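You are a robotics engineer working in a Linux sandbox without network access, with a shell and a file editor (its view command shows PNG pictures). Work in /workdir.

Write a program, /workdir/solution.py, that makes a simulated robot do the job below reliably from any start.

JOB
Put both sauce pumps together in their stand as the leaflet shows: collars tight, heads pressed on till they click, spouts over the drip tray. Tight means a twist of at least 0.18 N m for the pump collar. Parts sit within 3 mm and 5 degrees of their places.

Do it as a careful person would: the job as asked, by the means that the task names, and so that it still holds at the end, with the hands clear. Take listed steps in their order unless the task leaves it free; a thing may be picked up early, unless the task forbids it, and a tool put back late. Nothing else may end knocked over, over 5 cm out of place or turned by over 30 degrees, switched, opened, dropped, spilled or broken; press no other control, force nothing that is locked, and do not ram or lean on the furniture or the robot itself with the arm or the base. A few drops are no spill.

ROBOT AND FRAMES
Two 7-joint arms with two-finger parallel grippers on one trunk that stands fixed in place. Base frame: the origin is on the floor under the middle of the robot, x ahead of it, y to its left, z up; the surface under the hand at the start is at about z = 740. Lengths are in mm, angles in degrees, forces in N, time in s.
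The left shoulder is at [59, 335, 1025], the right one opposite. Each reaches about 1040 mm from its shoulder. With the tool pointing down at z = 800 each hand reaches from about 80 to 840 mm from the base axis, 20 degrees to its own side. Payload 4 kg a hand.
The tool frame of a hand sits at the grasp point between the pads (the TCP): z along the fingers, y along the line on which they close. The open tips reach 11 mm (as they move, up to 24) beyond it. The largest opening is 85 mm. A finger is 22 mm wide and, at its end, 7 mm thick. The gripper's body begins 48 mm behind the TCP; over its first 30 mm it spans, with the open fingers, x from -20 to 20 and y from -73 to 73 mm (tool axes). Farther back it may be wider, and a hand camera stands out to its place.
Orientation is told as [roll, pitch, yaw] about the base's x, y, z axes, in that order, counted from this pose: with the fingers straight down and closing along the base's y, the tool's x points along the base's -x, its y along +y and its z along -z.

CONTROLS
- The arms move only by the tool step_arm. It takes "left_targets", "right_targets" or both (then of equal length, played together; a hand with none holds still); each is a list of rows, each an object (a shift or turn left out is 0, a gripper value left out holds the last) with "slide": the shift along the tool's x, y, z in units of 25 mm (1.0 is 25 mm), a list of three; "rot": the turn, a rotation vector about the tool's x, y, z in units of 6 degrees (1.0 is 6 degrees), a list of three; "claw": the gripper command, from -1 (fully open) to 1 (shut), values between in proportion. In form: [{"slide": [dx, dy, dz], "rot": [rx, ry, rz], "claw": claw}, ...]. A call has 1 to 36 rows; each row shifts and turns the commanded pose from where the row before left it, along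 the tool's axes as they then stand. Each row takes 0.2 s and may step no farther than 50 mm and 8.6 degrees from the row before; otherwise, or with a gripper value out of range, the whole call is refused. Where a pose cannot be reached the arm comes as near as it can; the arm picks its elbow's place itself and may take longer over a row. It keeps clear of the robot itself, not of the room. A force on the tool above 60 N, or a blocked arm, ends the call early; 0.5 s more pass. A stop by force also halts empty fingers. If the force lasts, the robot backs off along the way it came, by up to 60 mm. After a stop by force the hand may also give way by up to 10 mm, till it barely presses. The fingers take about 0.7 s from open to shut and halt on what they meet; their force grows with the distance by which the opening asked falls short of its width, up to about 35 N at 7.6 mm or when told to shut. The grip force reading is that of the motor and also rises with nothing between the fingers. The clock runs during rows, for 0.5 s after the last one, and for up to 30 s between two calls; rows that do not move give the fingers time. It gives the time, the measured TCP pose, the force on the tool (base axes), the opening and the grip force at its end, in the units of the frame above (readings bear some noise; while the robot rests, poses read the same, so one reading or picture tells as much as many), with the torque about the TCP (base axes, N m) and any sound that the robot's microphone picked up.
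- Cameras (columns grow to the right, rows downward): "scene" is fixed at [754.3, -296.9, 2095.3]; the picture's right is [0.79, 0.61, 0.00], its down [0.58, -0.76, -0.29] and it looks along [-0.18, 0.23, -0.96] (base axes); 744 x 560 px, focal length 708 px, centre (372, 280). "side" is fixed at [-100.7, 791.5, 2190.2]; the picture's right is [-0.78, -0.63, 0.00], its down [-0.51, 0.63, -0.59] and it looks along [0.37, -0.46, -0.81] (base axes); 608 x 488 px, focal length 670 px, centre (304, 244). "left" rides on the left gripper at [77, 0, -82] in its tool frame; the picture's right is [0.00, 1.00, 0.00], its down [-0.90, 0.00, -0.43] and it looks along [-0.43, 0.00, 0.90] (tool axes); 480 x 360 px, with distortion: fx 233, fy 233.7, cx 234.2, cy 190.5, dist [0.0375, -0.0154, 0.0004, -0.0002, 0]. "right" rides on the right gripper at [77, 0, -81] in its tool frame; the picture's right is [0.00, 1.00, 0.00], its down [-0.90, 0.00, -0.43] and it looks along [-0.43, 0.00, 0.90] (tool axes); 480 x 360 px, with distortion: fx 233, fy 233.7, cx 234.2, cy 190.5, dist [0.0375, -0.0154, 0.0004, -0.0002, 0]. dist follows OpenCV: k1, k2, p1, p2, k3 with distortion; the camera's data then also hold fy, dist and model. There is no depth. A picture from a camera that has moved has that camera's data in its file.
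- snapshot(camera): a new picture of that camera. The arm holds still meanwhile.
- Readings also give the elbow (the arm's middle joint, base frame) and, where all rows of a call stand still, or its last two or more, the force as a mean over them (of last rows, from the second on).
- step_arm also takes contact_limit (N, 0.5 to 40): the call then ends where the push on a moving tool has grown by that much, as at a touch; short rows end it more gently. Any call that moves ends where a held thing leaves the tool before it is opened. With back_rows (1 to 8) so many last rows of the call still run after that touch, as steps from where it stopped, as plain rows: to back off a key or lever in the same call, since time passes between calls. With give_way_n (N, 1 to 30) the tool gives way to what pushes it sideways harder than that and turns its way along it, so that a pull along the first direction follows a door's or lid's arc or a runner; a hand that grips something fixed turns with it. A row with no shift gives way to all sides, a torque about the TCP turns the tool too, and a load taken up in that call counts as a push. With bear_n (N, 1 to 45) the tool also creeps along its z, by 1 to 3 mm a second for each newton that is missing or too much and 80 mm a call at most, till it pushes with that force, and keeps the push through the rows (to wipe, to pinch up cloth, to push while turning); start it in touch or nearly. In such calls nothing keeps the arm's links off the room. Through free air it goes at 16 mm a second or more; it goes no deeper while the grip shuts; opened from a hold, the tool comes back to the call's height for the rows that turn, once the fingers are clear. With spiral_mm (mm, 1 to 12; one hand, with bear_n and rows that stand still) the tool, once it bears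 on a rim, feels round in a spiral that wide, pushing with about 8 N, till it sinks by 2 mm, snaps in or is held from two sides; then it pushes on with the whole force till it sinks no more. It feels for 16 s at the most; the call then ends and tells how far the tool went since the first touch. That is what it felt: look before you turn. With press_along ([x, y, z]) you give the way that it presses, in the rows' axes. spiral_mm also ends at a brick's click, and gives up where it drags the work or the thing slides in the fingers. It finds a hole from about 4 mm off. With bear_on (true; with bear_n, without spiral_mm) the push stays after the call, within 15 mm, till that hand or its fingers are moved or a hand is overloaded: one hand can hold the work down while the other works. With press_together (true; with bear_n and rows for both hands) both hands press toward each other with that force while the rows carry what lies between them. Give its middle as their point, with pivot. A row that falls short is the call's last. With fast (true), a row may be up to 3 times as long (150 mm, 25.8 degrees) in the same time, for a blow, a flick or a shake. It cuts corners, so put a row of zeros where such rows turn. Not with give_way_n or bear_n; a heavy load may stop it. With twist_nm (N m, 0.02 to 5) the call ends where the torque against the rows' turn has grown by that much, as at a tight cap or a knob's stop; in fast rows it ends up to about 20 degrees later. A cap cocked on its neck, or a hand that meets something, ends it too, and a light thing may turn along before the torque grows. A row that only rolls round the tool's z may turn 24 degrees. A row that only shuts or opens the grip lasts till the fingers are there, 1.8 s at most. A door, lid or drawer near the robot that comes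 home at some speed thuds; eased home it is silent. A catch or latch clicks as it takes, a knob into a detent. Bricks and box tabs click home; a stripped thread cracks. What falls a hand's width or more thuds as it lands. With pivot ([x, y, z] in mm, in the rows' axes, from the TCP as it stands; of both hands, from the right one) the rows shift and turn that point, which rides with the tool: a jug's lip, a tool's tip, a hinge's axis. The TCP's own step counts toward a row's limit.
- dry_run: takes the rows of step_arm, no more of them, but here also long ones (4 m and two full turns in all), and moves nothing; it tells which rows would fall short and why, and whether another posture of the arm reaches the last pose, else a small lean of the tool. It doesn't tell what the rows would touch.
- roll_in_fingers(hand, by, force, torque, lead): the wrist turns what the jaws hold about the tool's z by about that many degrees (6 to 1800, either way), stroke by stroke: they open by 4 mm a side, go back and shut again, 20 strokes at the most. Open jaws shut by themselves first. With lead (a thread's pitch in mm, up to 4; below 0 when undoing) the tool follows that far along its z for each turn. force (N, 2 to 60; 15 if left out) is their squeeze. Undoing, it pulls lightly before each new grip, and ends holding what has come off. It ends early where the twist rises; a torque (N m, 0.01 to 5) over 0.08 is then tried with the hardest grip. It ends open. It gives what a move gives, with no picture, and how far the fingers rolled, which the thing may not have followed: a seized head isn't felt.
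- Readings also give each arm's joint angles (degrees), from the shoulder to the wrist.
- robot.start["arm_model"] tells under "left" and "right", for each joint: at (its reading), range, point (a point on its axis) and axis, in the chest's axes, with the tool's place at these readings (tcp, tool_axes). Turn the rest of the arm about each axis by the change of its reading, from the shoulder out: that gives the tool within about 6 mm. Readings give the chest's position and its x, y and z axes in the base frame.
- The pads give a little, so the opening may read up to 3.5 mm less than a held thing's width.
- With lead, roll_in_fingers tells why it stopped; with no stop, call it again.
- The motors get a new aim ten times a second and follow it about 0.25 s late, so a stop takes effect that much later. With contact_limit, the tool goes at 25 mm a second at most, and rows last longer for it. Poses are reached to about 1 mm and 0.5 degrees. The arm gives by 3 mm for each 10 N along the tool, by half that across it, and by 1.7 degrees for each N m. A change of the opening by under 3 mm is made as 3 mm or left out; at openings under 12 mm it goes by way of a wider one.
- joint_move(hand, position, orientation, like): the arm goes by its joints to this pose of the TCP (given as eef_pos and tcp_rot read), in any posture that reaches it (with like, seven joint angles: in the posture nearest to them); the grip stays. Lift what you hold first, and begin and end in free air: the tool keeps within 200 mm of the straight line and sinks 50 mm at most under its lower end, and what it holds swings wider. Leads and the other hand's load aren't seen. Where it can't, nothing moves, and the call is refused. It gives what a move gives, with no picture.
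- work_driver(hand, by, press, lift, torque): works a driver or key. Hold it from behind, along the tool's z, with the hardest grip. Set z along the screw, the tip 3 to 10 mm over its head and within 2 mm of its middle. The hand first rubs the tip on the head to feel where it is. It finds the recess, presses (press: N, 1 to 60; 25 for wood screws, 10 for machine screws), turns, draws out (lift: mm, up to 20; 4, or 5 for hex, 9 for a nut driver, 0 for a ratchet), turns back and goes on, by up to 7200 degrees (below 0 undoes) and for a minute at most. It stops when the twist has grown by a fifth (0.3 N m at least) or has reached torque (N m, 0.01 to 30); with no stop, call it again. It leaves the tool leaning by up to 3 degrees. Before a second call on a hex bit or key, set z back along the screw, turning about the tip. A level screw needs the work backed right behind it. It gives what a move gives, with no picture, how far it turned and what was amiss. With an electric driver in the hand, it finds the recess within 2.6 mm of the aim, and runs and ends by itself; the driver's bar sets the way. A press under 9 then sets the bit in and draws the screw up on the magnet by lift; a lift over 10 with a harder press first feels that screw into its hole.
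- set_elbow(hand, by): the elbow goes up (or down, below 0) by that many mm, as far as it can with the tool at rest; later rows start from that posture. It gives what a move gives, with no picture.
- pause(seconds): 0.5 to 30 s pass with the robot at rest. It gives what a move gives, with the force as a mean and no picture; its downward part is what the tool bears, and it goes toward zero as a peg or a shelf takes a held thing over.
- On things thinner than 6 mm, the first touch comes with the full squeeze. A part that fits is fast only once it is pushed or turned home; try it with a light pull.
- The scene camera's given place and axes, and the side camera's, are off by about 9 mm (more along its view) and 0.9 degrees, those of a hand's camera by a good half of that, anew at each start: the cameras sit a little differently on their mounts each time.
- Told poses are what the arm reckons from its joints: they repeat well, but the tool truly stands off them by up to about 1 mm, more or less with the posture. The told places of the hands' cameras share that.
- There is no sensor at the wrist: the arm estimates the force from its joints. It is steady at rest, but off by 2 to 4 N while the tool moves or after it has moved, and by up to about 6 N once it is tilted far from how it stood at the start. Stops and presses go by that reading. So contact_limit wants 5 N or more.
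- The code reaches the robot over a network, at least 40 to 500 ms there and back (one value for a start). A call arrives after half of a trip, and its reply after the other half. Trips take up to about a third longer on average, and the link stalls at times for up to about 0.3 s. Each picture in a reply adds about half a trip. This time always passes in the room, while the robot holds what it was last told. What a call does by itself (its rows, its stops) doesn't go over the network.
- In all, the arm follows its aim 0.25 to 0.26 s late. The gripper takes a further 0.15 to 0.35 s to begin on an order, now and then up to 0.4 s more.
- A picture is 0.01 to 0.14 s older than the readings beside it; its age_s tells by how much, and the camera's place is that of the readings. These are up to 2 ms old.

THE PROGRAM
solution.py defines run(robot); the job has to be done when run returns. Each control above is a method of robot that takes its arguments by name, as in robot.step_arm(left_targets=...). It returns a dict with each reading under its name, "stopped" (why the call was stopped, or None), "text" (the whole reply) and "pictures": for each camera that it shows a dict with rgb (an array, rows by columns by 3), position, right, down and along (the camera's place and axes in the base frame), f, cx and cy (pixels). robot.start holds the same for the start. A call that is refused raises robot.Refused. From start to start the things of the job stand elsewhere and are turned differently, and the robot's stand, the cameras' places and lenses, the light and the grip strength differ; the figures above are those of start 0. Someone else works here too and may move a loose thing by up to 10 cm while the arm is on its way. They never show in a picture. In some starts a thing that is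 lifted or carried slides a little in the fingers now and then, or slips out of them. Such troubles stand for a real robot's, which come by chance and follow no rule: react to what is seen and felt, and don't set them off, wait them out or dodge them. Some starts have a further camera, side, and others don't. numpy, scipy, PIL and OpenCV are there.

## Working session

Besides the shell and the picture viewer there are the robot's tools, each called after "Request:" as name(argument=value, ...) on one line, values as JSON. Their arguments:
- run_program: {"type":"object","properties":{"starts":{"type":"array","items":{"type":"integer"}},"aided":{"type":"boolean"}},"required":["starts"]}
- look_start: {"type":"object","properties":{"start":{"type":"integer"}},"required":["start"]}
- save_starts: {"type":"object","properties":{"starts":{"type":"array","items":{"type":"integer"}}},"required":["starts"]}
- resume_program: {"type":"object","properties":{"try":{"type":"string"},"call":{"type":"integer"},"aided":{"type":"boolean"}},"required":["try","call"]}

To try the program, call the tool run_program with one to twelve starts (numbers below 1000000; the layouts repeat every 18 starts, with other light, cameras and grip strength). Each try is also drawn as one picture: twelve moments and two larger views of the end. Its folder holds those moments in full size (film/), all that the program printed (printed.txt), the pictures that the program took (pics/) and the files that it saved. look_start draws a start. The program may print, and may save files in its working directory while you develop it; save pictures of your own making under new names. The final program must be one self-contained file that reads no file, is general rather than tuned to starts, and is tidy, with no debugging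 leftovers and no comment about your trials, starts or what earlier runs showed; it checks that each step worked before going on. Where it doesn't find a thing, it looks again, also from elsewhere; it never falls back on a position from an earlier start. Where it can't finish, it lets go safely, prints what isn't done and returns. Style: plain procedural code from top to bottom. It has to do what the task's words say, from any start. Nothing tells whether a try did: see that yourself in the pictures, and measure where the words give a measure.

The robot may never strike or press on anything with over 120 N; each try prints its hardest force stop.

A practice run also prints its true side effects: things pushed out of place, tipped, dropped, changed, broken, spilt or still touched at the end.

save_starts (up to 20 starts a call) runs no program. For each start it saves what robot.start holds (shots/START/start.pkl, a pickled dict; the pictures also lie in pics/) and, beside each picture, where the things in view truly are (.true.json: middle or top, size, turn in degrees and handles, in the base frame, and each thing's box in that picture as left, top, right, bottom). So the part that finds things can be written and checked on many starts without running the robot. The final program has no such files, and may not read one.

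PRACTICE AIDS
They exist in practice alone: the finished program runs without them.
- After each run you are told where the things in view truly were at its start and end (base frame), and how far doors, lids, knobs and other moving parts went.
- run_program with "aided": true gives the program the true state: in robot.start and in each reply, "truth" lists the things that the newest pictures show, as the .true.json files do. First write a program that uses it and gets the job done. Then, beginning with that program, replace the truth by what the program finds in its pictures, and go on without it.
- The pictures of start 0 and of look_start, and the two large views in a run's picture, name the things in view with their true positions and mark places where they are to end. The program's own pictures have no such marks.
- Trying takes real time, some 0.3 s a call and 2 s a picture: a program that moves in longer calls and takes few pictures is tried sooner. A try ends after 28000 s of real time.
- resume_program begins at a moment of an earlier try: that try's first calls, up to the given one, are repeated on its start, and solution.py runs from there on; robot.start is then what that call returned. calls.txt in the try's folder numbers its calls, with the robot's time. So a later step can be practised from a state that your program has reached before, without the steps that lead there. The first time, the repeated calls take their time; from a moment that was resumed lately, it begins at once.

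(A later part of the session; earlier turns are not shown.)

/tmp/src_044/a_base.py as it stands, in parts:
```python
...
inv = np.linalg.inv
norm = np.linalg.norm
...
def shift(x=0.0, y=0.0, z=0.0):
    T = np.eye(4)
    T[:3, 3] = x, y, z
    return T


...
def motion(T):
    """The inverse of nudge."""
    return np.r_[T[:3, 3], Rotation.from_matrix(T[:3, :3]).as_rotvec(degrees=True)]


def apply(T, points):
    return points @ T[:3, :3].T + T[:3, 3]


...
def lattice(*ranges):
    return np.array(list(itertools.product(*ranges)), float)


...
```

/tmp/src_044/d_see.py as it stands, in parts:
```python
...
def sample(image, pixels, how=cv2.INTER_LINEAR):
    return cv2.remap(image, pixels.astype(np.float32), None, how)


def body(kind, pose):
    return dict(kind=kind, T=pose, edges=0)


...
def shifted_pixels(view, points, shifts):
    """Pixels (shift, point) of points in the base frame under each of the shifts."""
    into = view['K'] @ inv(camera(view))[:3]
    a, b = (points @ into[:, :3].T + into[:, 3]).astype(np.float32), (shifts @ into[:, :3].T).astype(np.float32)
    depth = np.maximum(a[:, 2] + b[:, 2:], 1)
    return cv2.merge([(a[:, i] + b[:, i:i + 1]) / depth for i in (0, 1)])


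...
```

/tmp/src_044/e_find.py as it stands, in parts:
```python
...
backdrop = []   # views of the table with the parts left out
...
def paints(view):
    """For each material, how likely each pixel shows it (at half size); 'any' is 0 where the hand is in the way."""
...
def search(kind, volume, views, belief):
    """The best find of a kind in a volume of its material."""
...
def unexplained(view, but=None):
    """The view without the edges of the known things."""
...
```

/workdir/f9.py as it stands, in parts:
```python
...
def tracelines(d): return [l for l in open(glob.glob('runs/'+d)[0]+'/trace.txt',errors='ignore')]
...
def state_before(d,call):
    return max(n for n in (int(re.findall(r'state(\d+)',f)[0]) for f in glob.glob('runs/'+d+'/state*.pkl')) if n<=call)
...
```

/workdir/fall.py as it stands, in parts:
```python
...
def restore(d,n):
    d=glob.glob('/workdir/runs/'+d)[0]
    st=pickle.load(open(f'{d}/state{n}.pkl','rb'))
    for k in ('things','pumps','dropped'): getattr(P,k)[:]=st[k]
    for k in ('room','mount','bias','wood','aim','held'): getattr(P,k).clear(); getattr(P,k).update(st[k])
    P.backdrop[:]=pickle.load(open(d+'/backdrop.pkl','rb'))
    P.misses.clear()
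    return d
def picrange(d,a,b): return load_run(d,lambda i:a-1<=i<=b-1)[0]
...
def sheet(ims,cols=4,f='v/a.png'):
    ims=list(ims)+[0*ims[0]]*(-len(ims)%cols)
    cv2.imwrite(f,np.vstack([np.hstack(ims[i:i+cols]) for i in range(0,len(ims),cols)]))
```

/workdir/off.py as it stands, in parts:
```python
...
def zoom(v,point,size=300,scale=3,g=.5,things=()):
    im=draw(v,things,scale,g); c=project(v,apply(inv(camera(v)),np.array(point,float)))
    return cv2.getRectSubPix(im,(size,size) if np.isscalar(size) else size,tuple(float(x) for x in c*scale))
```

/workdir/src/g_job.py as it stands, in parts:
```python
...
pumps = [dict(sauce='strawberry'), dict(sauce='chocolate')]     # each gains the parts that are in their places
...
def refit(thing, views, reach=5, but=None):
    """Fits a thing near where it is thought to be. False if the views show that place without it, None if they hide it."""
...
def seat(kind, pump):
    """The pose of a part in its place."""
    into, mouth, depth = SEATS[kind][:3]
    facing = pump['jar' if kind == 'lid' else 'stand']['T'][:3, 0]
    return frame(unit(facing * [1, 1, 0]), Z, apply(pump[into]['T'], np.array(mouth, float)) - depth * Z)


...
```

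```bash
cd /workdir && cat src/d_see.py && sed -n 60,200p src/e_find.py
```

```text
# ---------------------------------------------------------------- pictures

mount = {}      # each hand camera's pose in its tool frame


def make_view(picture, hand, tool_pose, width):
    K = np.array([[picture['f'], 0, picture['cx']], [0, picture.get('fy', picture['f']), picture['cy']], [0, 0, 1]])
    rgb = np.asarray(picture['rgb'], np.uint8)
    maps = cv2.initUndistortRectifyMap(K, np.array(picture.get('dist', np.zeros(5)), float), None, K,
                                       rgb.shape[1::-1], cv2.CV_32FC1)
    rgb = cv2.remap(rgb, *maps, cv2.INTER_CUBIC, borderMode=cv2.BORDER_REPLICATE)
    smooth = cv2.GaussianBlur(rgb.astype(np.float32), (0, 0), 0.6)
    mixed = smooth @ np.array([[0.33, 0.8, 0.4], [0.34, -0.8, 0.4], [0.33, 0, -0.8]], np.float32)
    gx, gy = cv2.Scharr(mixed, -1, 1, 0, scale=1 / 32), cv2.Scharr(mixed, -1, 0, 1, scale=1 / 32)
    tensor = np.dstack([(gx * gx).sum(2), (gx * gy).sum(2), (gy * gy).sum(2)])
    tensor /= (cv2.GaussianBlur(smooth.mean(2), (0, 0), 8)[..., None] + 30) ** 2
    told = shift(*picture['position'])
    told[:3, :3] = Rotation.from_matrix(np.array([picture[k] for k in ('right', 'down', 'along')]).T).as_matrix()
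    mount.setdefault(hand, inv(tool_pose) @ told)
    lines = np.dstack([tensor[..., 0] - tensor[..., 2], 2 * tensor[..., 1]])
    lines = cv2.GaussianBlur(lines / (norm(lines, axis=2, keepdims=True) + 0.03 ** 2), (0, 0), 1.0)
    return dict(hand=hand, K=K, own=np.eye(4), tool=tool_pose, rgb=rgb, tensor=tensor, lines=lines,
                fingers=shape(gripper(width, width + 1)[:9], 1000))


def camera(view):
    return view['tool'] @ mount[view['hand']] @ view['own']


def project(view, points):
    """Pixels of points given in the camera's frame."""
    K = view['K']
    return points[..., :2] / np.maximum(points[..., 2:], 1) * [K[0, 0], K[1, 1]] + K[:2, 2]


def sample(image, pixels, how=cv2.INTER_LINEAR):
    return cv2.remap(image, pixels.astype(np.float32), None, how)


def body(kind, pose):
    return dict(kind=kind, T=pose, edges=0)


def middle(thing):
    return apply(thing['T'], SHAPE[thing['kind']]['middle'])


def bulk(thing):
    return apply(thing['T'], SHAPE[thing['kind']]['bulk'])


def visible_edges(view, thing, others=()):
    """The thing's edge points that the view shows: in its own frame, as pixels, and their normals there."""
    cam = camera(view)
    relative = inv(cam) @ thing['T']
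    points, directions = outline(SHAPE[thing['kind']], inv(relative)[:3, 3])
    pixels = project(view, apply(relative, points))
    keep = (pixels > 4).all(1) & (pixels < np.array(view['rgb'].shape[1::-1]) - 5).all(1)
    if 'unknown' in view:
        keep[keep] = view['unknown'][tuple(np.rint(pixels[keep]).astype(int).T[::-1])] > 0
    covers = [(view['fingers'], view['tool'])] + [(SHAPE[o['kind']], o['T']) for o in others if o is not thing]
    for model, pose in covers:
        if keep.any():
            keep[keep] = ~hidden(model, apply(inv(pose) @ thing['T'], points[keep]), apply(inv(pose), cam[:3, 3]))
    keep = np.flatnonzero(keep)
    keep = keep[np.sort(np.unique(np.rint(pixels[keep] / 1.4) @ [1, 1000], return_index=True)[1])]
    points, pixels = points[keep], pixels[keep]
    along = unit(project(view, apply(relative, points + 0.1 * directions[keep])) - pixels)
    return points, pixels, along[:, ::-1] * [1, -1]


def match_edges(view, pixels, normals, blur):
    """For each pixel, how far along its normal the picture has an edge, and how surely."""
    steps = np.arange(-int(3 * blur + 2), int(3 * blur + 2) + 0.1, 0.5)
    J = sample(view['tensor'], pixels[:, None] + steps[:, None] * normals[:, None], cv2.INTER_CUBIC)
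    nx, ny = normals[:, :1], normals[:, 1:]
    across = J[..., 0] * nx ** 2 + 2 * J[..., 1] * nx * ny + J[..., 2] * ny ** 2
    strength = (across - 4 * (J[..., 0] + J[..., 2] - across)).clip(0)[:, 1:-1]
    g = np.sqrt(across.clip(1e-9))
    a, b, c = g[:, :-2], g[:, 1:-1], g[:, 2:]
    peak = (b > a) & (b >= c)
    place = steps[1:-1] + np.where(peak, 0.25 * (a - c) / np.minimum(a - 2 * b + c, -1e-9), 0)
    weight = peak * strength / (strength + 0.02 ** 2) * np.exp(-0.5 * (place / blur) ** 2)
    total = weight.sum(1)
    return (weight * place).sum(1) / (total + 1e-9), total


def edge_equations(view, thing, others, blur):
    """Pixel errors of a thing's edges, their weights, and how they change as the thing or the camera moves."""
    points, pixels, normals = visible_edges(view, thing, others)
    if len(points) < 5:
        return np.zeros(0), np.zeros(0), np.zeros((0, 6)), np.zeros((0, 6))
    errors, sureness = match_edges(view, pixels, normals, blur)
    relative = inv(camera(view)) @ thing['T']
    seen = apply(relative, points)
    g = normals * view['K'].diagonal()[:2] / seen[:, 2:]
    g = np.c_[g, -(g * seen[:, :2]).sum(1) / seen[:, 2]]
    h = g @ relative[:3, :3]
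    return (errors, sureness, np.c_[h, np.radians(np.cross(points, h))], -np.c_[g, np.radians(np.cross(seen, g))])


def fit(thing, views, blurs, slack, others=(), home=None, about=None):
    """Moves a thing onto its edges in the views and returns the share of its outline that they bear out.

    slack tells how far (mm and degrees, in the frame about) it is expected to lie from the pose home.
    """
    home = thing['T'] if home is None else home
    M = inv(shift(*middle(thing)) if about is None else about) @ thing['T']
    carry = np.block([[M[:3, :3], np.radians(np.cross(M[:3, 3], M[:3, :3], axisb=0).T)], [np.zeros((3, 3)), M[:3, :3]]])
    prior = carry.T @ np.diag(1 / np.array(slack, float) ** 2) @ carry
    support = 0.0
    for blur in blurs:
        errors, sureness, J, _ = (np.concatenate(c) for c in zip(*(edge_equations(v, thing, others, blur) for v in views)))
        if len(errors) < 8:
            return 0.0
        weights = sureness / (sureness + 0.15) / (0.6 + 0.3 * blur) ** 2
        pull = J.T @ (weights * errors) + prior @ motion(inv(thing['T']) @ home)
        thing['T'] = thing['T'] @ nudge(np.linalg.solve(J.T @ (J * weights[:, None]) + prior, pull))
        support, thing['edges'] = np.minimum(sureness, 1).mean(), len(errors)
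    return support


def shifted_pixels(view, points, shifts):
    """Pixels (shift, point) of points in the base frame under each of the shifts."""
    into = view['K'] @ inv(camera(view))[:3]
    a, b = (points @ into[:, :3].T + into[:, 3]).astype(np.float32), (shifts @ into[:, :3].T).astype(np.float32)
    depth = np.maximum(a[:, 2] + b[:, 2:], 1)
    return cv2.merge([(a[:, i] + b[:, i:i + 1]) / depth for i in (0, 1)])


def edge_scores(thing, views, shifts, others=(), most=70):
    """How well the thing's edges lie along those of the views, under each of the shifts."""
    total, count = np.zeros(len(shifts)), 20
    for view in views:
        points, _, normals = visible_edges(view, thing, others)
        if len(points) > 5:
            every = 1 + len(points) // most
            points, (nx, ny) = points[::every], normals[::every].T
            lines = sample(view['lines'], shifted_pixels(view, apply(thing['T'], points), shifts))
            total += lines.reshape(len(shifts), -1) @ np.c_[nx * nx - ny * ny, 2 * nx * ny].ravel().astype(np.float32)
            count += len(points)
    return total / count


def calibrate(views, stand):
    """Fits the stand together with the cameras' mounts, the arms' biases and each view's own small error."""
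    homes = [stand['T']] + [mount[hand] for hand in HANDS] + [np.eye(4)] * (2 + len(views))
    poses = homes[:5] + [view['own'] for view in views]
    told = [view['tool'] for view in views]
    slacks = [(20, 20, 0.5, 0.2, 0.2, 5)] + [(4, 4, 8, 0.4, 0.4, 0.4)] * 2 + [(1, 1, 0.5, 0.01, 0.01, 0.01)] * 2
    prior = 1 / np.ravel(slacks + [(0.4, 0.4, 0.4, 0.06, 0.06, 0.06)] * len(views)) ** 2
    for blur in (1, 1, 1, 0.7, 0.7, 0.7):
        A = np.diag(prior)
        b = prior * np.concatenate([motion(inv(pose) @ home) for pose, home in zip(poses, homes)])
        for i, view in enumerate(views, 5):
            errors, sureness, by_stand, by_camera = edge_equations(view, stand, (), blur)
            weights = sureness / (sureness + 0.15) / (1 + 0.5 * blur) ** 2
            J = np.c_[by_stand, by_camera, -by_stand[:, :3] @ stand['T'][:3, :3].T, 0 * by_stand[:, 3:], by_camera]
            side = HANDS.index(view['hand'])
            at = (6 * np.array([[0], [1 + side], [3 + side], [i]]) + np.arange(6)).ravel()
            A[np.ix_(at, at)] += J.T @ (J * weights[:, None])
            b[at] += J.T @ (weights * errors)
        poses = [pose @ nudge(d) for pose, d in zip(poses, np.linalg.solve(A, b).reshape(-1, 6))]
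        stand['T'] = poses[0]
        mount.update(zip(HANDS, poses[1:3]))
        bias.update(zip(HANDS, poses[3:5]))
        for view, T, own in zip(views, told, poses[5:]):
            view.update(tool=bias[view['hand']] @ T, own=own)


def spot(stand, view):
    """Where a view that may be well off its told place shows the stand: the support and the pose."""
    shifts = lattice(np.arange(-24, 25, 2), np.arange(-24, 25, 2), np.arange(-10, 11, 5))
    tries = []
    for yaw in (-2, 0, 2):
        seen = body('stand', stand['T'] @ turn(Z, yaw))
        seen['T'] = shift(*shifts[edge_scores(seen, [view], shifts, most=200).argmax()]) @ seen['T']
        tries.append((fit(seen, [view], (2, 1.5, 1.5, 1, 1, 1, 0.7, 0.7), (5, 5, 5, 0.6, 0.6, 2)), seen['T']))
    return max(tries, key=lambda t: t[0])

# ---------------------------------------------------------------- finding things

# Each kind's material, the turn about its z that changes nothing, and the ways it can lie (turns about x and y).
KINDS = {
    'stand': ('pale', 360, [(0, 0)]),
    'left mat': ('mat', 360, [(0, 0)]),
    'right mat': ('mat', 360, [(0, 0)]),
    'strawberry jar': ('red', 180, [(0, 0), (90, 0), (0, 90), (180, 0)]),
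    'chocolate jar': ('brown', 180, [(0, 0), (90, 0), (0, 90), (180, 0)]),
    'tray': ('pale', 180, [(0, 0), (90, 0), (180, 0)]),
    'lid': ('pale', 180, [(0, 0), (180, 0)]),
    'head': ('pale', 360, [(0, 0), (180, 0), (0, 76), (0, -76)]),
    'barrel': ('pale', 0, [(0, 0), (87, 0), (180, 0)]),
    'collar': ('pale', 0, [(0, 0), (90, 0), (180, 0)]),
    'plunger': ('pale', 0, [(0, 0), (84, 0)]),
    'ball': ('blue', 0, [(0, 0)]),
}
FLAT = ('stand', 'left mat', 'right mat')
things = []     # all that has been found, the stand first; a part that is in its place has 'placed'
BLURS = (1.5, 1.5, 1, 1, 0.7, 0.7)
FLUSH = (2, 2, 0.05, 0.02, 0.02, 2)     # the slack of a thing whose height is known and that stands straight
CELL, CORNER, FAR_CORNER = 5.0, np.array([180, -570, TABLE + 5]), (870, 540)    # the grid over the table
FARTHEST = 805  # how far ahead the hand cameras see the table well


def resting(kind, rest):
    """The pose of a thing that lies in this way with its middle over the origin."""
    thing = body(kind, turn(X, rest[0]) @ turn(Y, rest[1]))
    return shift(*-middle(thing)[:2], -bulk(thing)[:, 2].min()) @ thing['T']


def surroundings(thing):
    """Points within a thing, and points just beside it as seen from above."""
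    inside = apply(thing['T'], SHAPE[thing['kind']]['inside'])
    points = np.vstack([bulk(thing)[::3] + 11 * turn(Z, a)[:3, 0] for a in range(0, 360, 45)])
    points = points[cKDTree(bulk(thing)[:, :2]).query(points[:, :2])[0] > 8]
    return inside, spread(points)


def guesses(kind, rest, volume, count):
    """The poses at which the form of a kind best fills a volume of its material."""
    found = []
    margin = 44
    padded = np.pad(volume, ((0, 0), (margin, margin), (margin, margin)))
    layers, rows, columns = volume.shape
    pose = resting(kind, rest)
    inside, beside = surroundings(body(kind, pose))
    period = KINDS[kind][1] if rest[0] % 180 == rest[1] == 0 else 360
    radius = min(norm(inside[:, :2], axis=1).max(), 110)
    yaws = np.linspace(0, period, 1 + int(np.radians(period) * radius / 7), endpoint=False)
    for yaw in range(-10, 11, 2) if 'mat' in kind else yaws:
        score = np.zeros((rows, columns), np.float32)
        for points, weight in ((inside, 1 / 60), (beside, -0.6 / 60)):
            cells = np.rint(apply(turn(Z, yaw), points) / CELL).astype(int) + [margin, margin, 0]
            score += weight * sum(padded[min(k, layers - 1), i:i + rows, j:j + columns] for i, j, k in cells)
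        for i, j in np.argwhere((score >= cv2.dilate(score, np.ones((5, 5)))) & (score > max(0.15, 0.4 * score.max()))):
            found.append((score[i, j], shift(*CORNER + CELL * np.array([i, j, 0])) @ turn(Z, yaw) @ pose))
    kept, forms = [], []
    for _, pose in sorted(found, key=lambda f: -f[0])[:30 * count]:
        form = apply(pose, SHAPE[kind]['inside'])
        if len(kept) < count and all(norm(form - other, axis=1).mean() > 13 for other in forms):
            kept.append(body(kind, pose))
            forms.append(form)
    return kept


def showing(views, thing, most=4):
    """The views that show the thing best."""
    points = apply(thing['T'], SHAPE[thing['kind']]['inside'])
    shares = [sample(paints(v)['any'], shifted_pixels(v, points, np.zeros((1, 3))) / 2).mean() for v in views]
    worth = [share / norm(camera(v)[:3, 3] - points.mean(0)) for share, v in zip(shares, views)]
    return [views[i] for i in np.argsort(worth)[::-1][:most] if shares[i] > 0.3]


def colour_match(thing, views):
    inside, beside = (paint_share(views, KINDS[thing['kind']][0], p, np.zeros((1, 3))).mean() for p in surroundings(thing))
    return inside - 0.5 * beside


def loose(some):
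    return [t for t in some if not t.get('placed') and t['kind'] not in FLAT]


def overlap(thing, others):
    """Whether the thing would lie within one of the others or within the table."""
    points = apply(thing['T'], SHAPE[thing['kind']]['inside'])
    return points[:, 2].min() < TABLE - 4 or any(
        (clearance(SHAPE[o['kind']], apply(inv(o['T']), points)) < 0).mean() > (0.12 if loose([o]) else 0.35) for o in others)


def turned(thing, rotation):
    """The thing turned about its middle by a rotation vector of the base frame; a ball always counts as upright."""
    spin = turn(rotation, thing['kind'] != 'ball')
    return body(thing['kind'], shift(*middle(thing)) @ spin @ shift(*-middle(thing)) @ thing['T'])


def on_table(T):
    return frame(unit(T[:3, 0] * [1, 1, 0]), Z, (T[0, 3], T[1, 3], TABLE))


def ground(points, margin=0):
    """The height of the table, or of a mat or the stand's base on it that is taken as wider by margin, under each of the points."""
    heights = np.full(len(points), TABLE)
    for thing in things:
        if thing['kind'] in FLAT:
            half = SHAPE[thing['kind']]['half'][0]
            heights[(abs(apply(inv(thing['T']), points)[:, :2]) < half[:2] + margin).all(1)] = TABLE + 2 * half[2]
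    return heights


def would_topple(thing, others):
    """Whether the thing's middle lies beside all the points at which something bears it; a head's weight isn't in its middle."""
    points = bulk(thing)
    gaps = np.min([points[:, 2] - ground(points, 4)] + [clearance(SHAPE[o['kind']], apply(inv(o['T']), points)) for o in others], 0)
    feet = cv2.convexHull(np.float32(points[gaps < max(gaps.min(), 0) + 2.2, :2]))
    return thing['kind'] != 'head' and cv2.pointPolygonTest(feet, middle(thing)[:2], True) < -6


def fit_loose(thing, views, slack, others):
    """Fits a loose thing. Where it can, it rests on the table or a mat, and level unless it lies across a mat's edge."""
    kind, support = thing['kind'], fit(thing, views, BLURS, slack, others)
    up = thing['T'][2, :3]
    level = turned(thing, np.degrees(np.cross(thing['T'][:3, :3] @ np.rint(up), Z)))
    heights, under = bulk(level)[:, 2] - bulk(level)[:, 2].min(), ground(bulk(level))
    base = under.min() if kind == 'head' else ground(middle(level)[None])
    flat = (abs(up).max() if KINDS[kind][1] == 180 else abs(up[2])) > (0.97 if kind == 'tray' else 0.99)
    flat = flat and (base + heights + 1 > under).all()
    rested = level if flat and kind != 'ball' else body(kind, thing['T'])
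    feet, doubt = (middle(rested)[None] - 7 * Z, 7) if kind == 'ball' else (bulk(rested), 3)
    height = min((min(feet[:, 2] - ground(feet, margin)) for margin in (0, -doubt, doubt)), key=abs)
    ray = middle(rested) - camera(views[0])[:3, 3]
    if abs(height) < 9:
        rested['T'] = shift(*-height * ray / ray[2]) @ rested['T']
        resting_support = fit(rested, views, BLURS[1:], FLUSH if flat else (2, 2, 0.1, 1, 1, 2), others)
        if resting_support > support - 0.15:
            thing.update(rested)
            return resting_support
    return support - 0.1
```

```bash
cd /workdir && cat f9.py; sed -n 1,58p src/e_find.py; sed -n 200,300p src/e_find.py; grep -n "top of\|'tray'" -A3 src/c_shape.py
```

```text
from fall import *
def tracelines(d): return [l for l in open(glob.glob('runs/'+d)[0]+'/trace.txt',errors='ignore')]
def pno(d,call):
    return [int(l.split()[1][1:]) for l in tracelines(d) if l.split() and l.split()[0]==str(call)][-1]
def state_before(d,call):
    return max(n for n in (int(re.findall(r'state(\d+)',f)[0]) for f in glob.glob('runs/'+d+'/state*.pkl')) if n<=call)
import re
def at(d,call,npics,kind):
    p=pno(d,call); full=restore(d,state_before(d,call)); V=picrange(full,p-npics+1,p)
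    tr=[q for v in V for q in v['truth'] if KIND.get(q['name'])==kind]
    for t in loose(things):
        if t['kind']==kind and not any(norm(apply(t['T'],np.array(MID[kind],float))-q['centre'])<5 for q in tr): forget(t)
    P.dropped.append(kind)
    return V
if __name__=='__main__':
    ims=[]
    for d,call,n,kind in [('025_start209',601,7,'head'),('025_start209',668,7,'head'),('025_start210',211,7,'barrel'),('025_start210',232,7,'barrel'),('025_start211',619,14,'head'),('025_start209',774,7,'head')]:
        V=at(d,call,n,kind); t=find(kind,V,{}); S=showing(V,t); print(desc(t),t['edges'],len(S))
        ims.append(zoom(S[0],middle(t),(400,300),2,things=[t]))
    V=at('025_start209',732,17,'head'); t=body('head',shift(437,-94,763))
    ims+=[zoom(v,(437,-94,763),(400,300),2.5) for v in showing(V,t)[:2]]
    sheet(ims,4)

# ---------------------------------------------------------------- colours

# Each material's red against green, blue against green and brightness, as logarithms and
# relative to the wood of the table; then the spreads of the three.
PAINTS = {
    'wood': [(0, 0, 0, 0.04, 0.07, 0.4)],
    'mat': [(-0.32, 0.38, 0, 0.022, 0.022, 0.45)],
    'grey': [(-0.235, 0.335, -0.3, 0.022, 0.025, 0.9), (-0.235, 0.33, -1.7, 0.06, 0.06, 0.5)],
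    'cream': [(-0.21, 0.28, 0.25, 0.025, 0.03, 0.45)],
    'red': [(1.3, 0.35, -1.9, 0.45, 0.25, 0.7), (0.3, 0.33, -0.7, 0.3, 0.07, 0.5)],
    'brown': [(0.33, -0.08, -1.5, 0.14, 0.12, 0.6), (-0.03, 0.2, -0.8, 0.1, 0.07, 0.4)],
    'blue': [(-0.75, 0.85, -0.5, 0.22, 0.2, 0.5)],
}
wood = {}       # the table's colour in each camera
backdrop = []   # views of the table with the parts left out


def balance_white(view):
    light = np.log(view['rgb'][:230:2, ::2].reshape(-1, 3) + 4.0)
    red, green, blue = light.T
    light = light[(red - green > 0.1) & (green - blue > 0.25) & (green > 3.6)]
    wood[view['hand']] = np.median(light - light[:, 1:2], 0) + np.median(light[:, 1])


def leave_out(view, solids):
    """Marks the pixels of these solids, given by their corners in the base frame, as showing nothing."""
    free = np.ones_like(paints(view)['any'])
    for corners in apply(inv(camera(view)), solids).reshape(-1, 8, 3):
        if corners[:, 2].max() > 20:
            cv2.fillConvexPoly(free, cv2.convexHull(np.int32(project(view, corners) / 2)), 0)
    return dict(view, paints={name: free * share for name, share in paints(view).items()})


def paints(view):
    """For each material, how likely each pixel shows it (at half size); 'any' is 0 where the hand is in the way."""
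    if 'paints' not in view:
        light = np.log(cv2.pyrDown(view['rgb'].astype(np.float32)) + 4) - wood[view['hand']]
        tint = light @ np.array([[1, 0, 0], [-1, -1, 1], [0, 1, 0]])
        likely = {name: sum((1 + (((tint - row[:3]) / row[3:]) ** 2).sum(2) / 4) ** -4 / np.prod(row[3:]) for row in rows)
                  for name, rows in PAINTS.items()}
        share = {name: (p / sum(likely.values())).astype(np.float32) for name, p in likely.items()}
        share.update(any=np.ones_like(share['red']), ground=share['wood'] + share['mat'],
                     pale=share['grey'] + share['cream'] + 0.4 * share['brown'])
        share['any'][:3] = 0
        view['paints'] = {name: share[name] * share['any'] for name in ('any', 'ground', 'mat', 'red', 'brown', 'blue', 'pale')}
        view.update(leave_out(view, apply(view['tool'], view['fingers']['corners'])))
    return view['paints']


def paint_share(views, paint, points, shifts):
    """For each shift and point, the share of the views that show this material there."""
    found, seen = np.zeros((len(shifts), len(points)), np.float32), 0.2
    for view in views:
        pixels = shifted_pixels(view, points, shifts) / 2
        found = found + sample(paints(view)[paint], pixels)
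        seen = seen + sample(paints(view)['any'], pixels)
    return found / seen

def neighbours(thing, reach, but=None):
    return [t for t in things if t is not thing and t is not but and norm(middle(t) - middle(thing)) < reach]


def settle(tries, views, reach=9):
    """Of rough poses of a thing, the one that the views bear out best after a fit."""
    shifts = lattice(np.linspace(-reach, reach, 11), np.linspace(-reach, reach, 11), (-5, 0, 5))
    ranked = []
    for thing in tries:
        scores = edge_scores(thing, showing(views, thing), shifts)
        ranked.append((scores.max(), body(thing['kind'], shift(*shifts[scores.argmax()]) @ thing['T'])))
    best = dict(score=0, edges=0)
    for _, thing in sorted(ranked, key=lambda r: -r[0])[:4]:
        seen_in, near = showing(views, thing), neighbours(thing, 150)
        if not seen_in:
            continue
        if thing['kind'] in FLAT:
            support = fit(thing, seen_in, BLURS, (4, 4, 0.3, 0.05, 0.05, 4), near, on_table(thing['T']))
        else:
            support = fit_loose(thing, seen_in, (4, 4, 4, 4, 4, 4), near) - 0.25 * would_topple(thing, near)
        before = paint_share(backdrop, KINDS[thing['kind']][0], surroundings(thing)[0], np.zeros((1, 3))).mean()
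        before *= np.clip(edge_scores(thing, showing(backdrop, thing), np.zeros((1, 3)), near)[0] / 0.25, 0, 1)
        enough = min(thing['edges'] / (40 if thing['kind'] == 'ball' else 120), 1)
        thing['score'] = 0 if overlap(thing, near) else enough * (support + 0.3 * colour_match(thing, seen_in) - 0.5 * before)
        best = max(best, thing, key=lambda t: t['score'])
    return best


def wobbles(thing, size):
    """The thing turned both ways and, unless it always lies flat, tilted to six sides."""
    if thing['kind'] in FLAT:
        return [turned(thing, a * Z) for a in np.linspace(-size, size, 10) / 3]
    return [turned(thing, size * axis) for axis in [turn(Z, a)[:3, 0] for a in range(0, 360, 60)] + [Z / 2, -Z / 2]]


def lookalikes(thing):
    """The thing turned over in the ways that leave its outline much the same."""
    x, y = thing['T'][:3, :2].T
    return [turned(thing, rotation) for rotation in [180 * x, 180 * y] + [90 * x, -90 * x] * ('jar' in thing['kind'])]


def polish(best, views):
    for _ in range(3):
        better = settle(wobbles(best, 7), views, 6) if best['score'] else best
        if better['score'] < best['score'] + 0.03:
            break
        best = better
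    return best


def disc(size):
    return cv2.getStructuringElement(cv2.MORPH_ELLIPSE, (size, size))


def paint_volume(views, paint, layers=22):
    """The share of a material in a grid over the table: layers, then x, then y."""
    rows, columns = (np.arange(a, b, CELL) for a, b in zip(CORNER, FAR_CORNER))
    shifts = lattice(CORNER[2] + CELL * np.arange(layers), rows, [0])[:, [1, 2, 0]]
    return paint_share(views, paint, lattice([0], columns, [0]), shifts).reshape(layers, len(rows), -1)


def footprints(shape_of_map):
    """A map of the table with 1 where a known part stands, or the stand as long as there is no backdrop."""
    covered = np.zeros(shape_of_map, np.uint8)
    for other in things:
        if other['kind'] not in FLAT[0 if backdrop else 1:]:
            cv2.fillConvexPoly(covered, cv2.convexHull(np.int32(np.rint((bulk(other) - CORNER)[:, 1::-1] / CELL))), 1)
    return covered


def table_edges(views):
    """The grid cells of the table's near, right and left edges."""
    bare = paint_volume(views, 'ground', 1)[0] > 0.6
    near = np.argmax(bare.mean(1) > 0.4)
    across = np.flatnonzero(np.convolve(bare[near:near + 80].mean(0) > 0.4, np.ones(7), 'same') > 3.5)
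    return near, across[0], across[-1]


def clutter_map(views):
    """Where something big that is no part of the job stands on the table."""
    bare = np.max([paint_volume([v], 'ground', 1)[0] for v in views], 0) > 0.5
    covered = np.uint8(~bare & (cv2.dilate(footprints(bare.shape), disc(5)) == 0))
    return covered & cv2.dilate(cv2.morphologyEx(covered, cv2.MORPH_OPEN, disc(19)), disc(11))


def worth(thing, belief=1):
    """How much speaks for a find; belief (up to 1) tells how likely it is to lie otherwise than upright."""
    return thing['score'] and max(thing['score'] - 0.45, 0.001) * thing['edges'] ** 0.5 * (1 if thing['T'][2, 2] > 0.7 else belief)


def search(kind, volume, views, belief):
    """The best find of a kind in a volume of its material."""
    volume = volume * (1 - footprints(volume.shape[1:]))
    if 'mat' in kind:
        volume *= SIDE[kind.split()[0]] * np.arange(CORNER[1], FAR_CORNER[1], CELL) > 0
    upright, *fallen = KINDS[kind][2]
    tries = guesses(kind, upright, volume, 6 if kind in FLAT else 40)
    best = polish(settle(tries, views), views)

    def better(others):
166:    'tray': shape([box(149.3, 39.8, 0, 17), rectangle(141.4, 34.6, 17)], 3),
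167:    'top of jar': shape([rectangle(48.7, 69.5, 78)]),
168:    'top of collar': shape([rod(7, 26.6, 26.6, edges='t')], 1.5),
169:    'top of tray': shape([rectangle(130, 27, 17), rectangle(130, 33, 17)]),
170-}
171-for hand in HANDS:
172-    out = 65 * SIDE[hand]
```

```bash
cd /workdir && cat fall.py | head -40; grep -n "def unexplained" -A16 src/e_find.py; cat > f63.py <<'EOF'
from f9 import *
import sys
from multiprocessing import Pool
NEXT={'jar':'lid','lid':'barrel','barrel':'plunger','plunger':'collar','collar':'head','head':'tray'}
def one(d):
    out=[]
    T=tracelines(d)
    for i,l in enumerate(T):
        if '< in_place True' in l and i+1<len(T) and '== install' in T[i+1]:
            m=re.search(r'refit \w+ ([a-z ]+) \[',T[i-1])
            if not m: continue
            k=m.group(1).split()[-1]; p=int(l.split()[1][1:]); n=int(T[i+1].split()[0])
            try: full=restore(d,n); v=picrange(full,p,p)[0]
            except Exception as e: continue
            pump=min([q for q in P.pumps if k in q],key=lambda q:norm(q[k]['T'][:2,3]-(v['tool']@shift(z=80))[:2,3]))
            cases=[(NEXT[k],pump)]
            if k=='jar':
                cases+=[(q['sauce']+' jar',q) for q in P.pumps if 'jar' not in q]
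            for K,q in cases:
                home=seat(K,q); part=body(K,home); part.update(placed=True,score=0)
                new=[unexplained(v,but=part)]; refit(part,new,3)
                off=motion(inv(home)@part['T'])
                out.append((K.split()[-1],round(float(part['score']),2),round(float(norm(off[:3])),1),d,p))
    return out
if __name__=='__main__':
    ds=[os.path.basename(d) for d in sorted(glob.glob('runs/039_start*')+glob.glob('runs/048_start*')+glob.glob('runs/038_start*')+glob.glob('runs/033_start*')) if os.path.exists(d+'/backdrop.pkl')]
    R=[r for o in Pool(8).map(one,ds) for r in o]
    for K in ('jar','lid','barrel','plunger','collar','head','tray'):
        v=sorted([r[1:] for r in R if r[0]==K],reverse=True); print(K,len(v),v[:6],'median',v[len(v)//2][0])
EOF
time python3 f63.py
```

```text
# offline: restore the state of a run at an install, and its later pictures
from off import *
def restore(d,n):
    d=glob.glob('/workdir/runs/'+d)[0]
    st=pickle.load(open(f'{d}/state{n}.pkl','rb'))
    for k in ('things','pumps','dropped'): getattr(P,k)[:]=st[k]
    for k in ('room','mount','bias','wood','aim','held'): getattr(P,k).clear(); getattr(P,k).update(st[k])
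    P.backdrop[:]=pickle.load(open(d+'/backdrop.pkl','rb'))
    P.misses.clear()
    return d
def picrange(d,a,b): return load_run(d,lambda i:a-1<=i<=b-1)[0]
def desc(t): 
    if 'T' not in t: return 'none'
    return '%s %s yaw %.0f tilt %.1f sc %.2f'%(t['kind'],apply(t['T'],np.array(MID.get(t['kind'],(0,0,0)),float)),np.degrees(np.arctan2(t['T'][1,0],t['T'][0,0])),angle(t['T'][:3,2],Z),t.get('score',0))
def pdesc(p):
    if not p: return 'NONE'
    g=p['start']['grip']
    return '%s price %.1f tilt %.0f w %.0f %s'%(g['hand'],p['price'],angle(g['T'][:3,2],-Z),g['width'],[k for k in ('detour','handover','clearing') if p.get(k)]+[p['part']['kind']])
def sheet(ims,cols=4,f='v/a.png'):
    ims=list(ims)+[0*ims[0]]*(-len(ims)%cols)
    cv2.imwrite(f,np.vstack([np.hstack(ims[i:i+cols]) for i in range(0,len(ims),cols)]))
316:def unexplained(view, but=None):
317-    """The view without the edges of the known things."""
318-    unknown = np.ones(view['rgb'].shape[:2], np.uint8)
319-    for thing in (t for t in things if t is not but):
320-        for pixel in visible_edges(view, thing, neighbours(thing, 200, but))[1]:
321-            cv2.circle(unknown, np.rint(pixel).astype(int), 2, 0, -1)
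322-    return dict(view, lines=view['lines'] * unknown[..., None], unknown=unknown)
323-
324-
325-def suspects(views, count):
326-    """The places with the most edges that are new and belong to no known thing."""
327-    now, before = (paint_volume([edge_density(v) for v in some], 'edges') for some in (map(unexplained, views), backdrop))
328-    new = cv2.GaussianBlur((now - before).clip(0).max(0), (0, 0), 3) * room['open']
329-    peaks = np.argwhere((new >= cv2.dilate(new, disc(21))) & (new > 0))
330-    return [CORNER + CELL * np.r_[peak, 0] for peak in sorted(peaks, key=lambda peak: -new[tuple(peak)])[:count]]
331-
332-
jar 38 [(0.2, 0.0, '038_start279', 28), (0.18, 0.0, '038_start280', 43), (0.16, 0.0, '033_start269', 28), (0.14, 0.0, '048_start324', 28), (0.13, 0.0, '038_start278', 69), (0.12, 0.0, '039_start287', 28)] median 0.06
lid 76 [(0.35, 2.5, '048_start323', 33), (0.29, 0.0, '039_start287', 33), (0.27, 0.0, '048_start316', 33), (0.25, 0.0, '039_start286', 33), (0.25, 0.0, '038_start283', 33), (0.25, 0.0, '033_start275', 33)] median 0.17
barrel 75 [(0.45, 2.6, '038_start278', 122), (0.42, 2.8, '048_start317', 83), (0.42, 2.7, '038_start281', 79), (0.41, 0.7, '039_start294', 38), (0.37, 0.3, '038_start279', 68), (0.35, 2.0, '033_start270', 63)] median 0.24
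plunger 73 [(0.25, 0.0, '048_start317', 105), (0.23, 0.0, '048_start317', 110), (0.23, 0.0, '039_start288', 48), (0.23, 0.0, '038_start283', 48), (0.22, 0.0, '038_start283', 65), (0.22, 0.0, '038_start279', 92)] median 0.15
collar 72 [(0.34, 2.3, '048_start322', 89), (0.34, 1.6, '033_start268', 87), (0.33, 0.0, '048_start315', 82), (0.32, 0.0, '048_start320', 85), (0.32, 0.0, '033_start270', 107), (0.31, 0.0, '048_start324', 96)] median 0.21
head 72 [(0.27, 0.0, '039_start290', 88), (0.26, 0.0, '048_start319', 99), (0.23, 0.0, '038_start278', 210), (0.21, 0.0, '039_start287', 79), (0.2, 0.0, '048_start318', 99), (0.2, 0.0, '033_start269', 79)] median 0.14
tray 70 [(0.79, 5.2, '033_start273', 91), (0.78, 4.4, '038_start279', 156), (0.74, 6.1, '038_start276', 141), (0.74, 4.7, '039_start293', 114), (0.69, 1.3, '048_start321', 112), (0.68, 6.3, '048_start322', 113)] median 0.5
real	0m45.352s
user	1m20.753s
sys	0m4.573s
```

```bash
cd /workdir && sed -n 300,315p src/e_find.py; sed -n 333,361p src/e_find.py; cat > f64.py <<'EOF'
from f9 import *
import sys
from multiprocessing import Pool
def grain(T,v):
    pts=apply(T,lattice(np.arange(-60,61,3.),np.arange(-12,13,3.),[17]))
    px=shifted_pixels(v,pts,np.zeros((1,3)))
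    ok=sample(paints(v)['any'],px/2)[0]>0.9
    J=sample(v['tensor'],px)[0][ok]
    return (round(float(np.median(np.sqrt(J[:,0]+J[:,2]))),3),int(ok.sum())) if ok.sum()>20 else (-1,0)
def one(d):
    out=[]
    T=tracelines(d)
    for i,l in enumerate(T):
        if '< in_place' in l:
            m=re.search(r'refit \w+ ([a-z ]+) \[',T[i-1])
            if not m: continue
            k=m.group(1).split()[-1]; p=int(l.split()[1][1:])
            if k not in ('head','tray','collar','lid'): continue
            try: full=restore(d,state_before(d,int(l.split()[0]))); v=picrange(full,p,p)[0]
            except Exception as e: continue
            home=seat('tray',P.pumps[0])
            g=grain(home,v)
            out.append(('tray' if k=='tray' else 'empty',g,d,p,'True' in l, zoom(v,apply(home,np.array([0,0,17.])),(400,240),1.5) if g[1] else None))
    return out
if __name__=='__main__':
    ds=[os.path.basename(d) for d in sorted(glob.glob('runs/03[0-9]_start*')+glob.glob('runs/048_start*')) if os.path.exists(d+'/backdrop.pkl')]
    R=[r for o in Pool(8).map(one,ds) for r in o if r[1][1]]
    a=sorted([r for r in R if r[0]=='tray'],key=lambda r:r[1]); b=sorted([r for r in R if r[0]=='empty'],key=lambda r:r[1],reverse=True)
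    print(len(a),[r[1:5] for r in a[:8]],a[len(a)//2][1]); print(len(b),[r[1:5] for r in b[:8]],b[len(b)//2][1])
    sheet([r[5] for r in a[:8]+b[:4]],4)
EOF
time python3 f64.py
```

```text
    def better(others):
        return max(best, polish(settle(others, views), views), key=lambda t: worth(t, belief))

    if best['score'] < 0.8 and kind != 'ball':
        best = better([t for thing in tries[:8] for t in wobbles(thing, 22 if kind == 'collar' else 13)])
    for rest in fallen:
        if best['score'] - 0.45 < 0.6 * belief:
            best = better(guesses(kind, rest, volume, 10))
    return better(lookalikes(best)) if best['score'] and best['T'][2, 2] < 0.7 else best


def edge_density(view):
    density = cv2.GaussianBlur(cv2.pyrDown(norm(view['lines'], axis=2)), (0, 0), 2)
    return dict(view, paints=dict(paints(view), edges=density * paints(view)['any']))


def attitudes(kind):
    """Poses over the origin in which a part may lie or lean."""
    period, rests = KINDS[kind][1:]
    leans = [np.add(rest, lean) for rest in rests for lean in ((0, 0), (20, 0), (-20, 0), (0, 20), (0, -20))]
    for rest in leans if period else lattice(range(0, 181 * (kind != 'ball') + 1, 15), [0]):
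        straight = rest[0] % 180 == rest[1] == 0
        for yaw in range(0, (period or 1) if straight else 360, 12):
            yield turn(Z, yaw) @ resting(kind, rest)


def evidence(thing):
    return thing['score'] and (thing['score'] - 0.35) * thing['edges']


def comb(kind, place, views, tries):
    """The best find of a kind round a place, by its edges alone; tries are poses that are already thought of."""
    views = [unexplained(v) for v in views]
    blurred = [dict(v, lines=cv2.GaussianBlur(v['lines'], (0, 0), 2), unknown=1 + v['unknown'])
               for v in showing(views, body(kind, shift(*place)), 3)]
    on_stand = clearance(SHAPE['stand'], apply(inv(things[0]['T']), place[None]))[0] < 30
    shifts = lattice(range(-44, 45, 4), range(-44, 45, 4), (1, 9) + (45, 90) * int(on_stand))
    ranked = []
    for pose in attitudes(kind):
        thing = body(kind, shift(*place[:2], TABLE) @ pose)
        scores = edge_scores(thing, blurred, shifts, most=50)
        ranked.append((scores.max(), body(kind, shift(*shifts[scores.argmax()]) @ thing['T'])))
    more = [thing for _, thing in sorted(ranked, key=lambda r: -r[0])[:60] if not overlap(thing, neighbours(thing, 150))]
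    best = polish(max((settle(some, views, 6) for some in (tries, more[:8], more[8:16], more[16:24])), key=evidence), views)
    return max(best, polish(settle(lookalikes(best), views), views), key=evidence) if best['score'] else best
54 [((0.03, 369), '036_start274', 50, True), ((0.033, 369), '037_start265', 62, True), ((0.046, 369), '048_start319', 130, True), ((0.051, 369), '031_start253', 108, True), ((0.054, 369), '038_start278', 249, True), ((0.057, 369), '032_start266', 233, True), ((0.063, 369), '033_start272', 102, True), ((0.063, 369), '039_start290', 105, True)] (0.085, 369)
354 [((0.095, 258), '048_start321', 106, True), ((0.079, 263), '033_start267', 94, True), ((0.078, 241), '030_start248', 110, True), ((0.074, 237), '033_start273', 79, True), ((0.064, 297), '033_start269', 85, True), ((0.061, 344), '037_start265', 54, True), ((0.056, 283), '039_start285', 85, True), ((0.05, 328), '030_start241', 186, True)] (0.007, 369)
real	0m29.645s
user	0m50.893s
sys	0m3.666s
```

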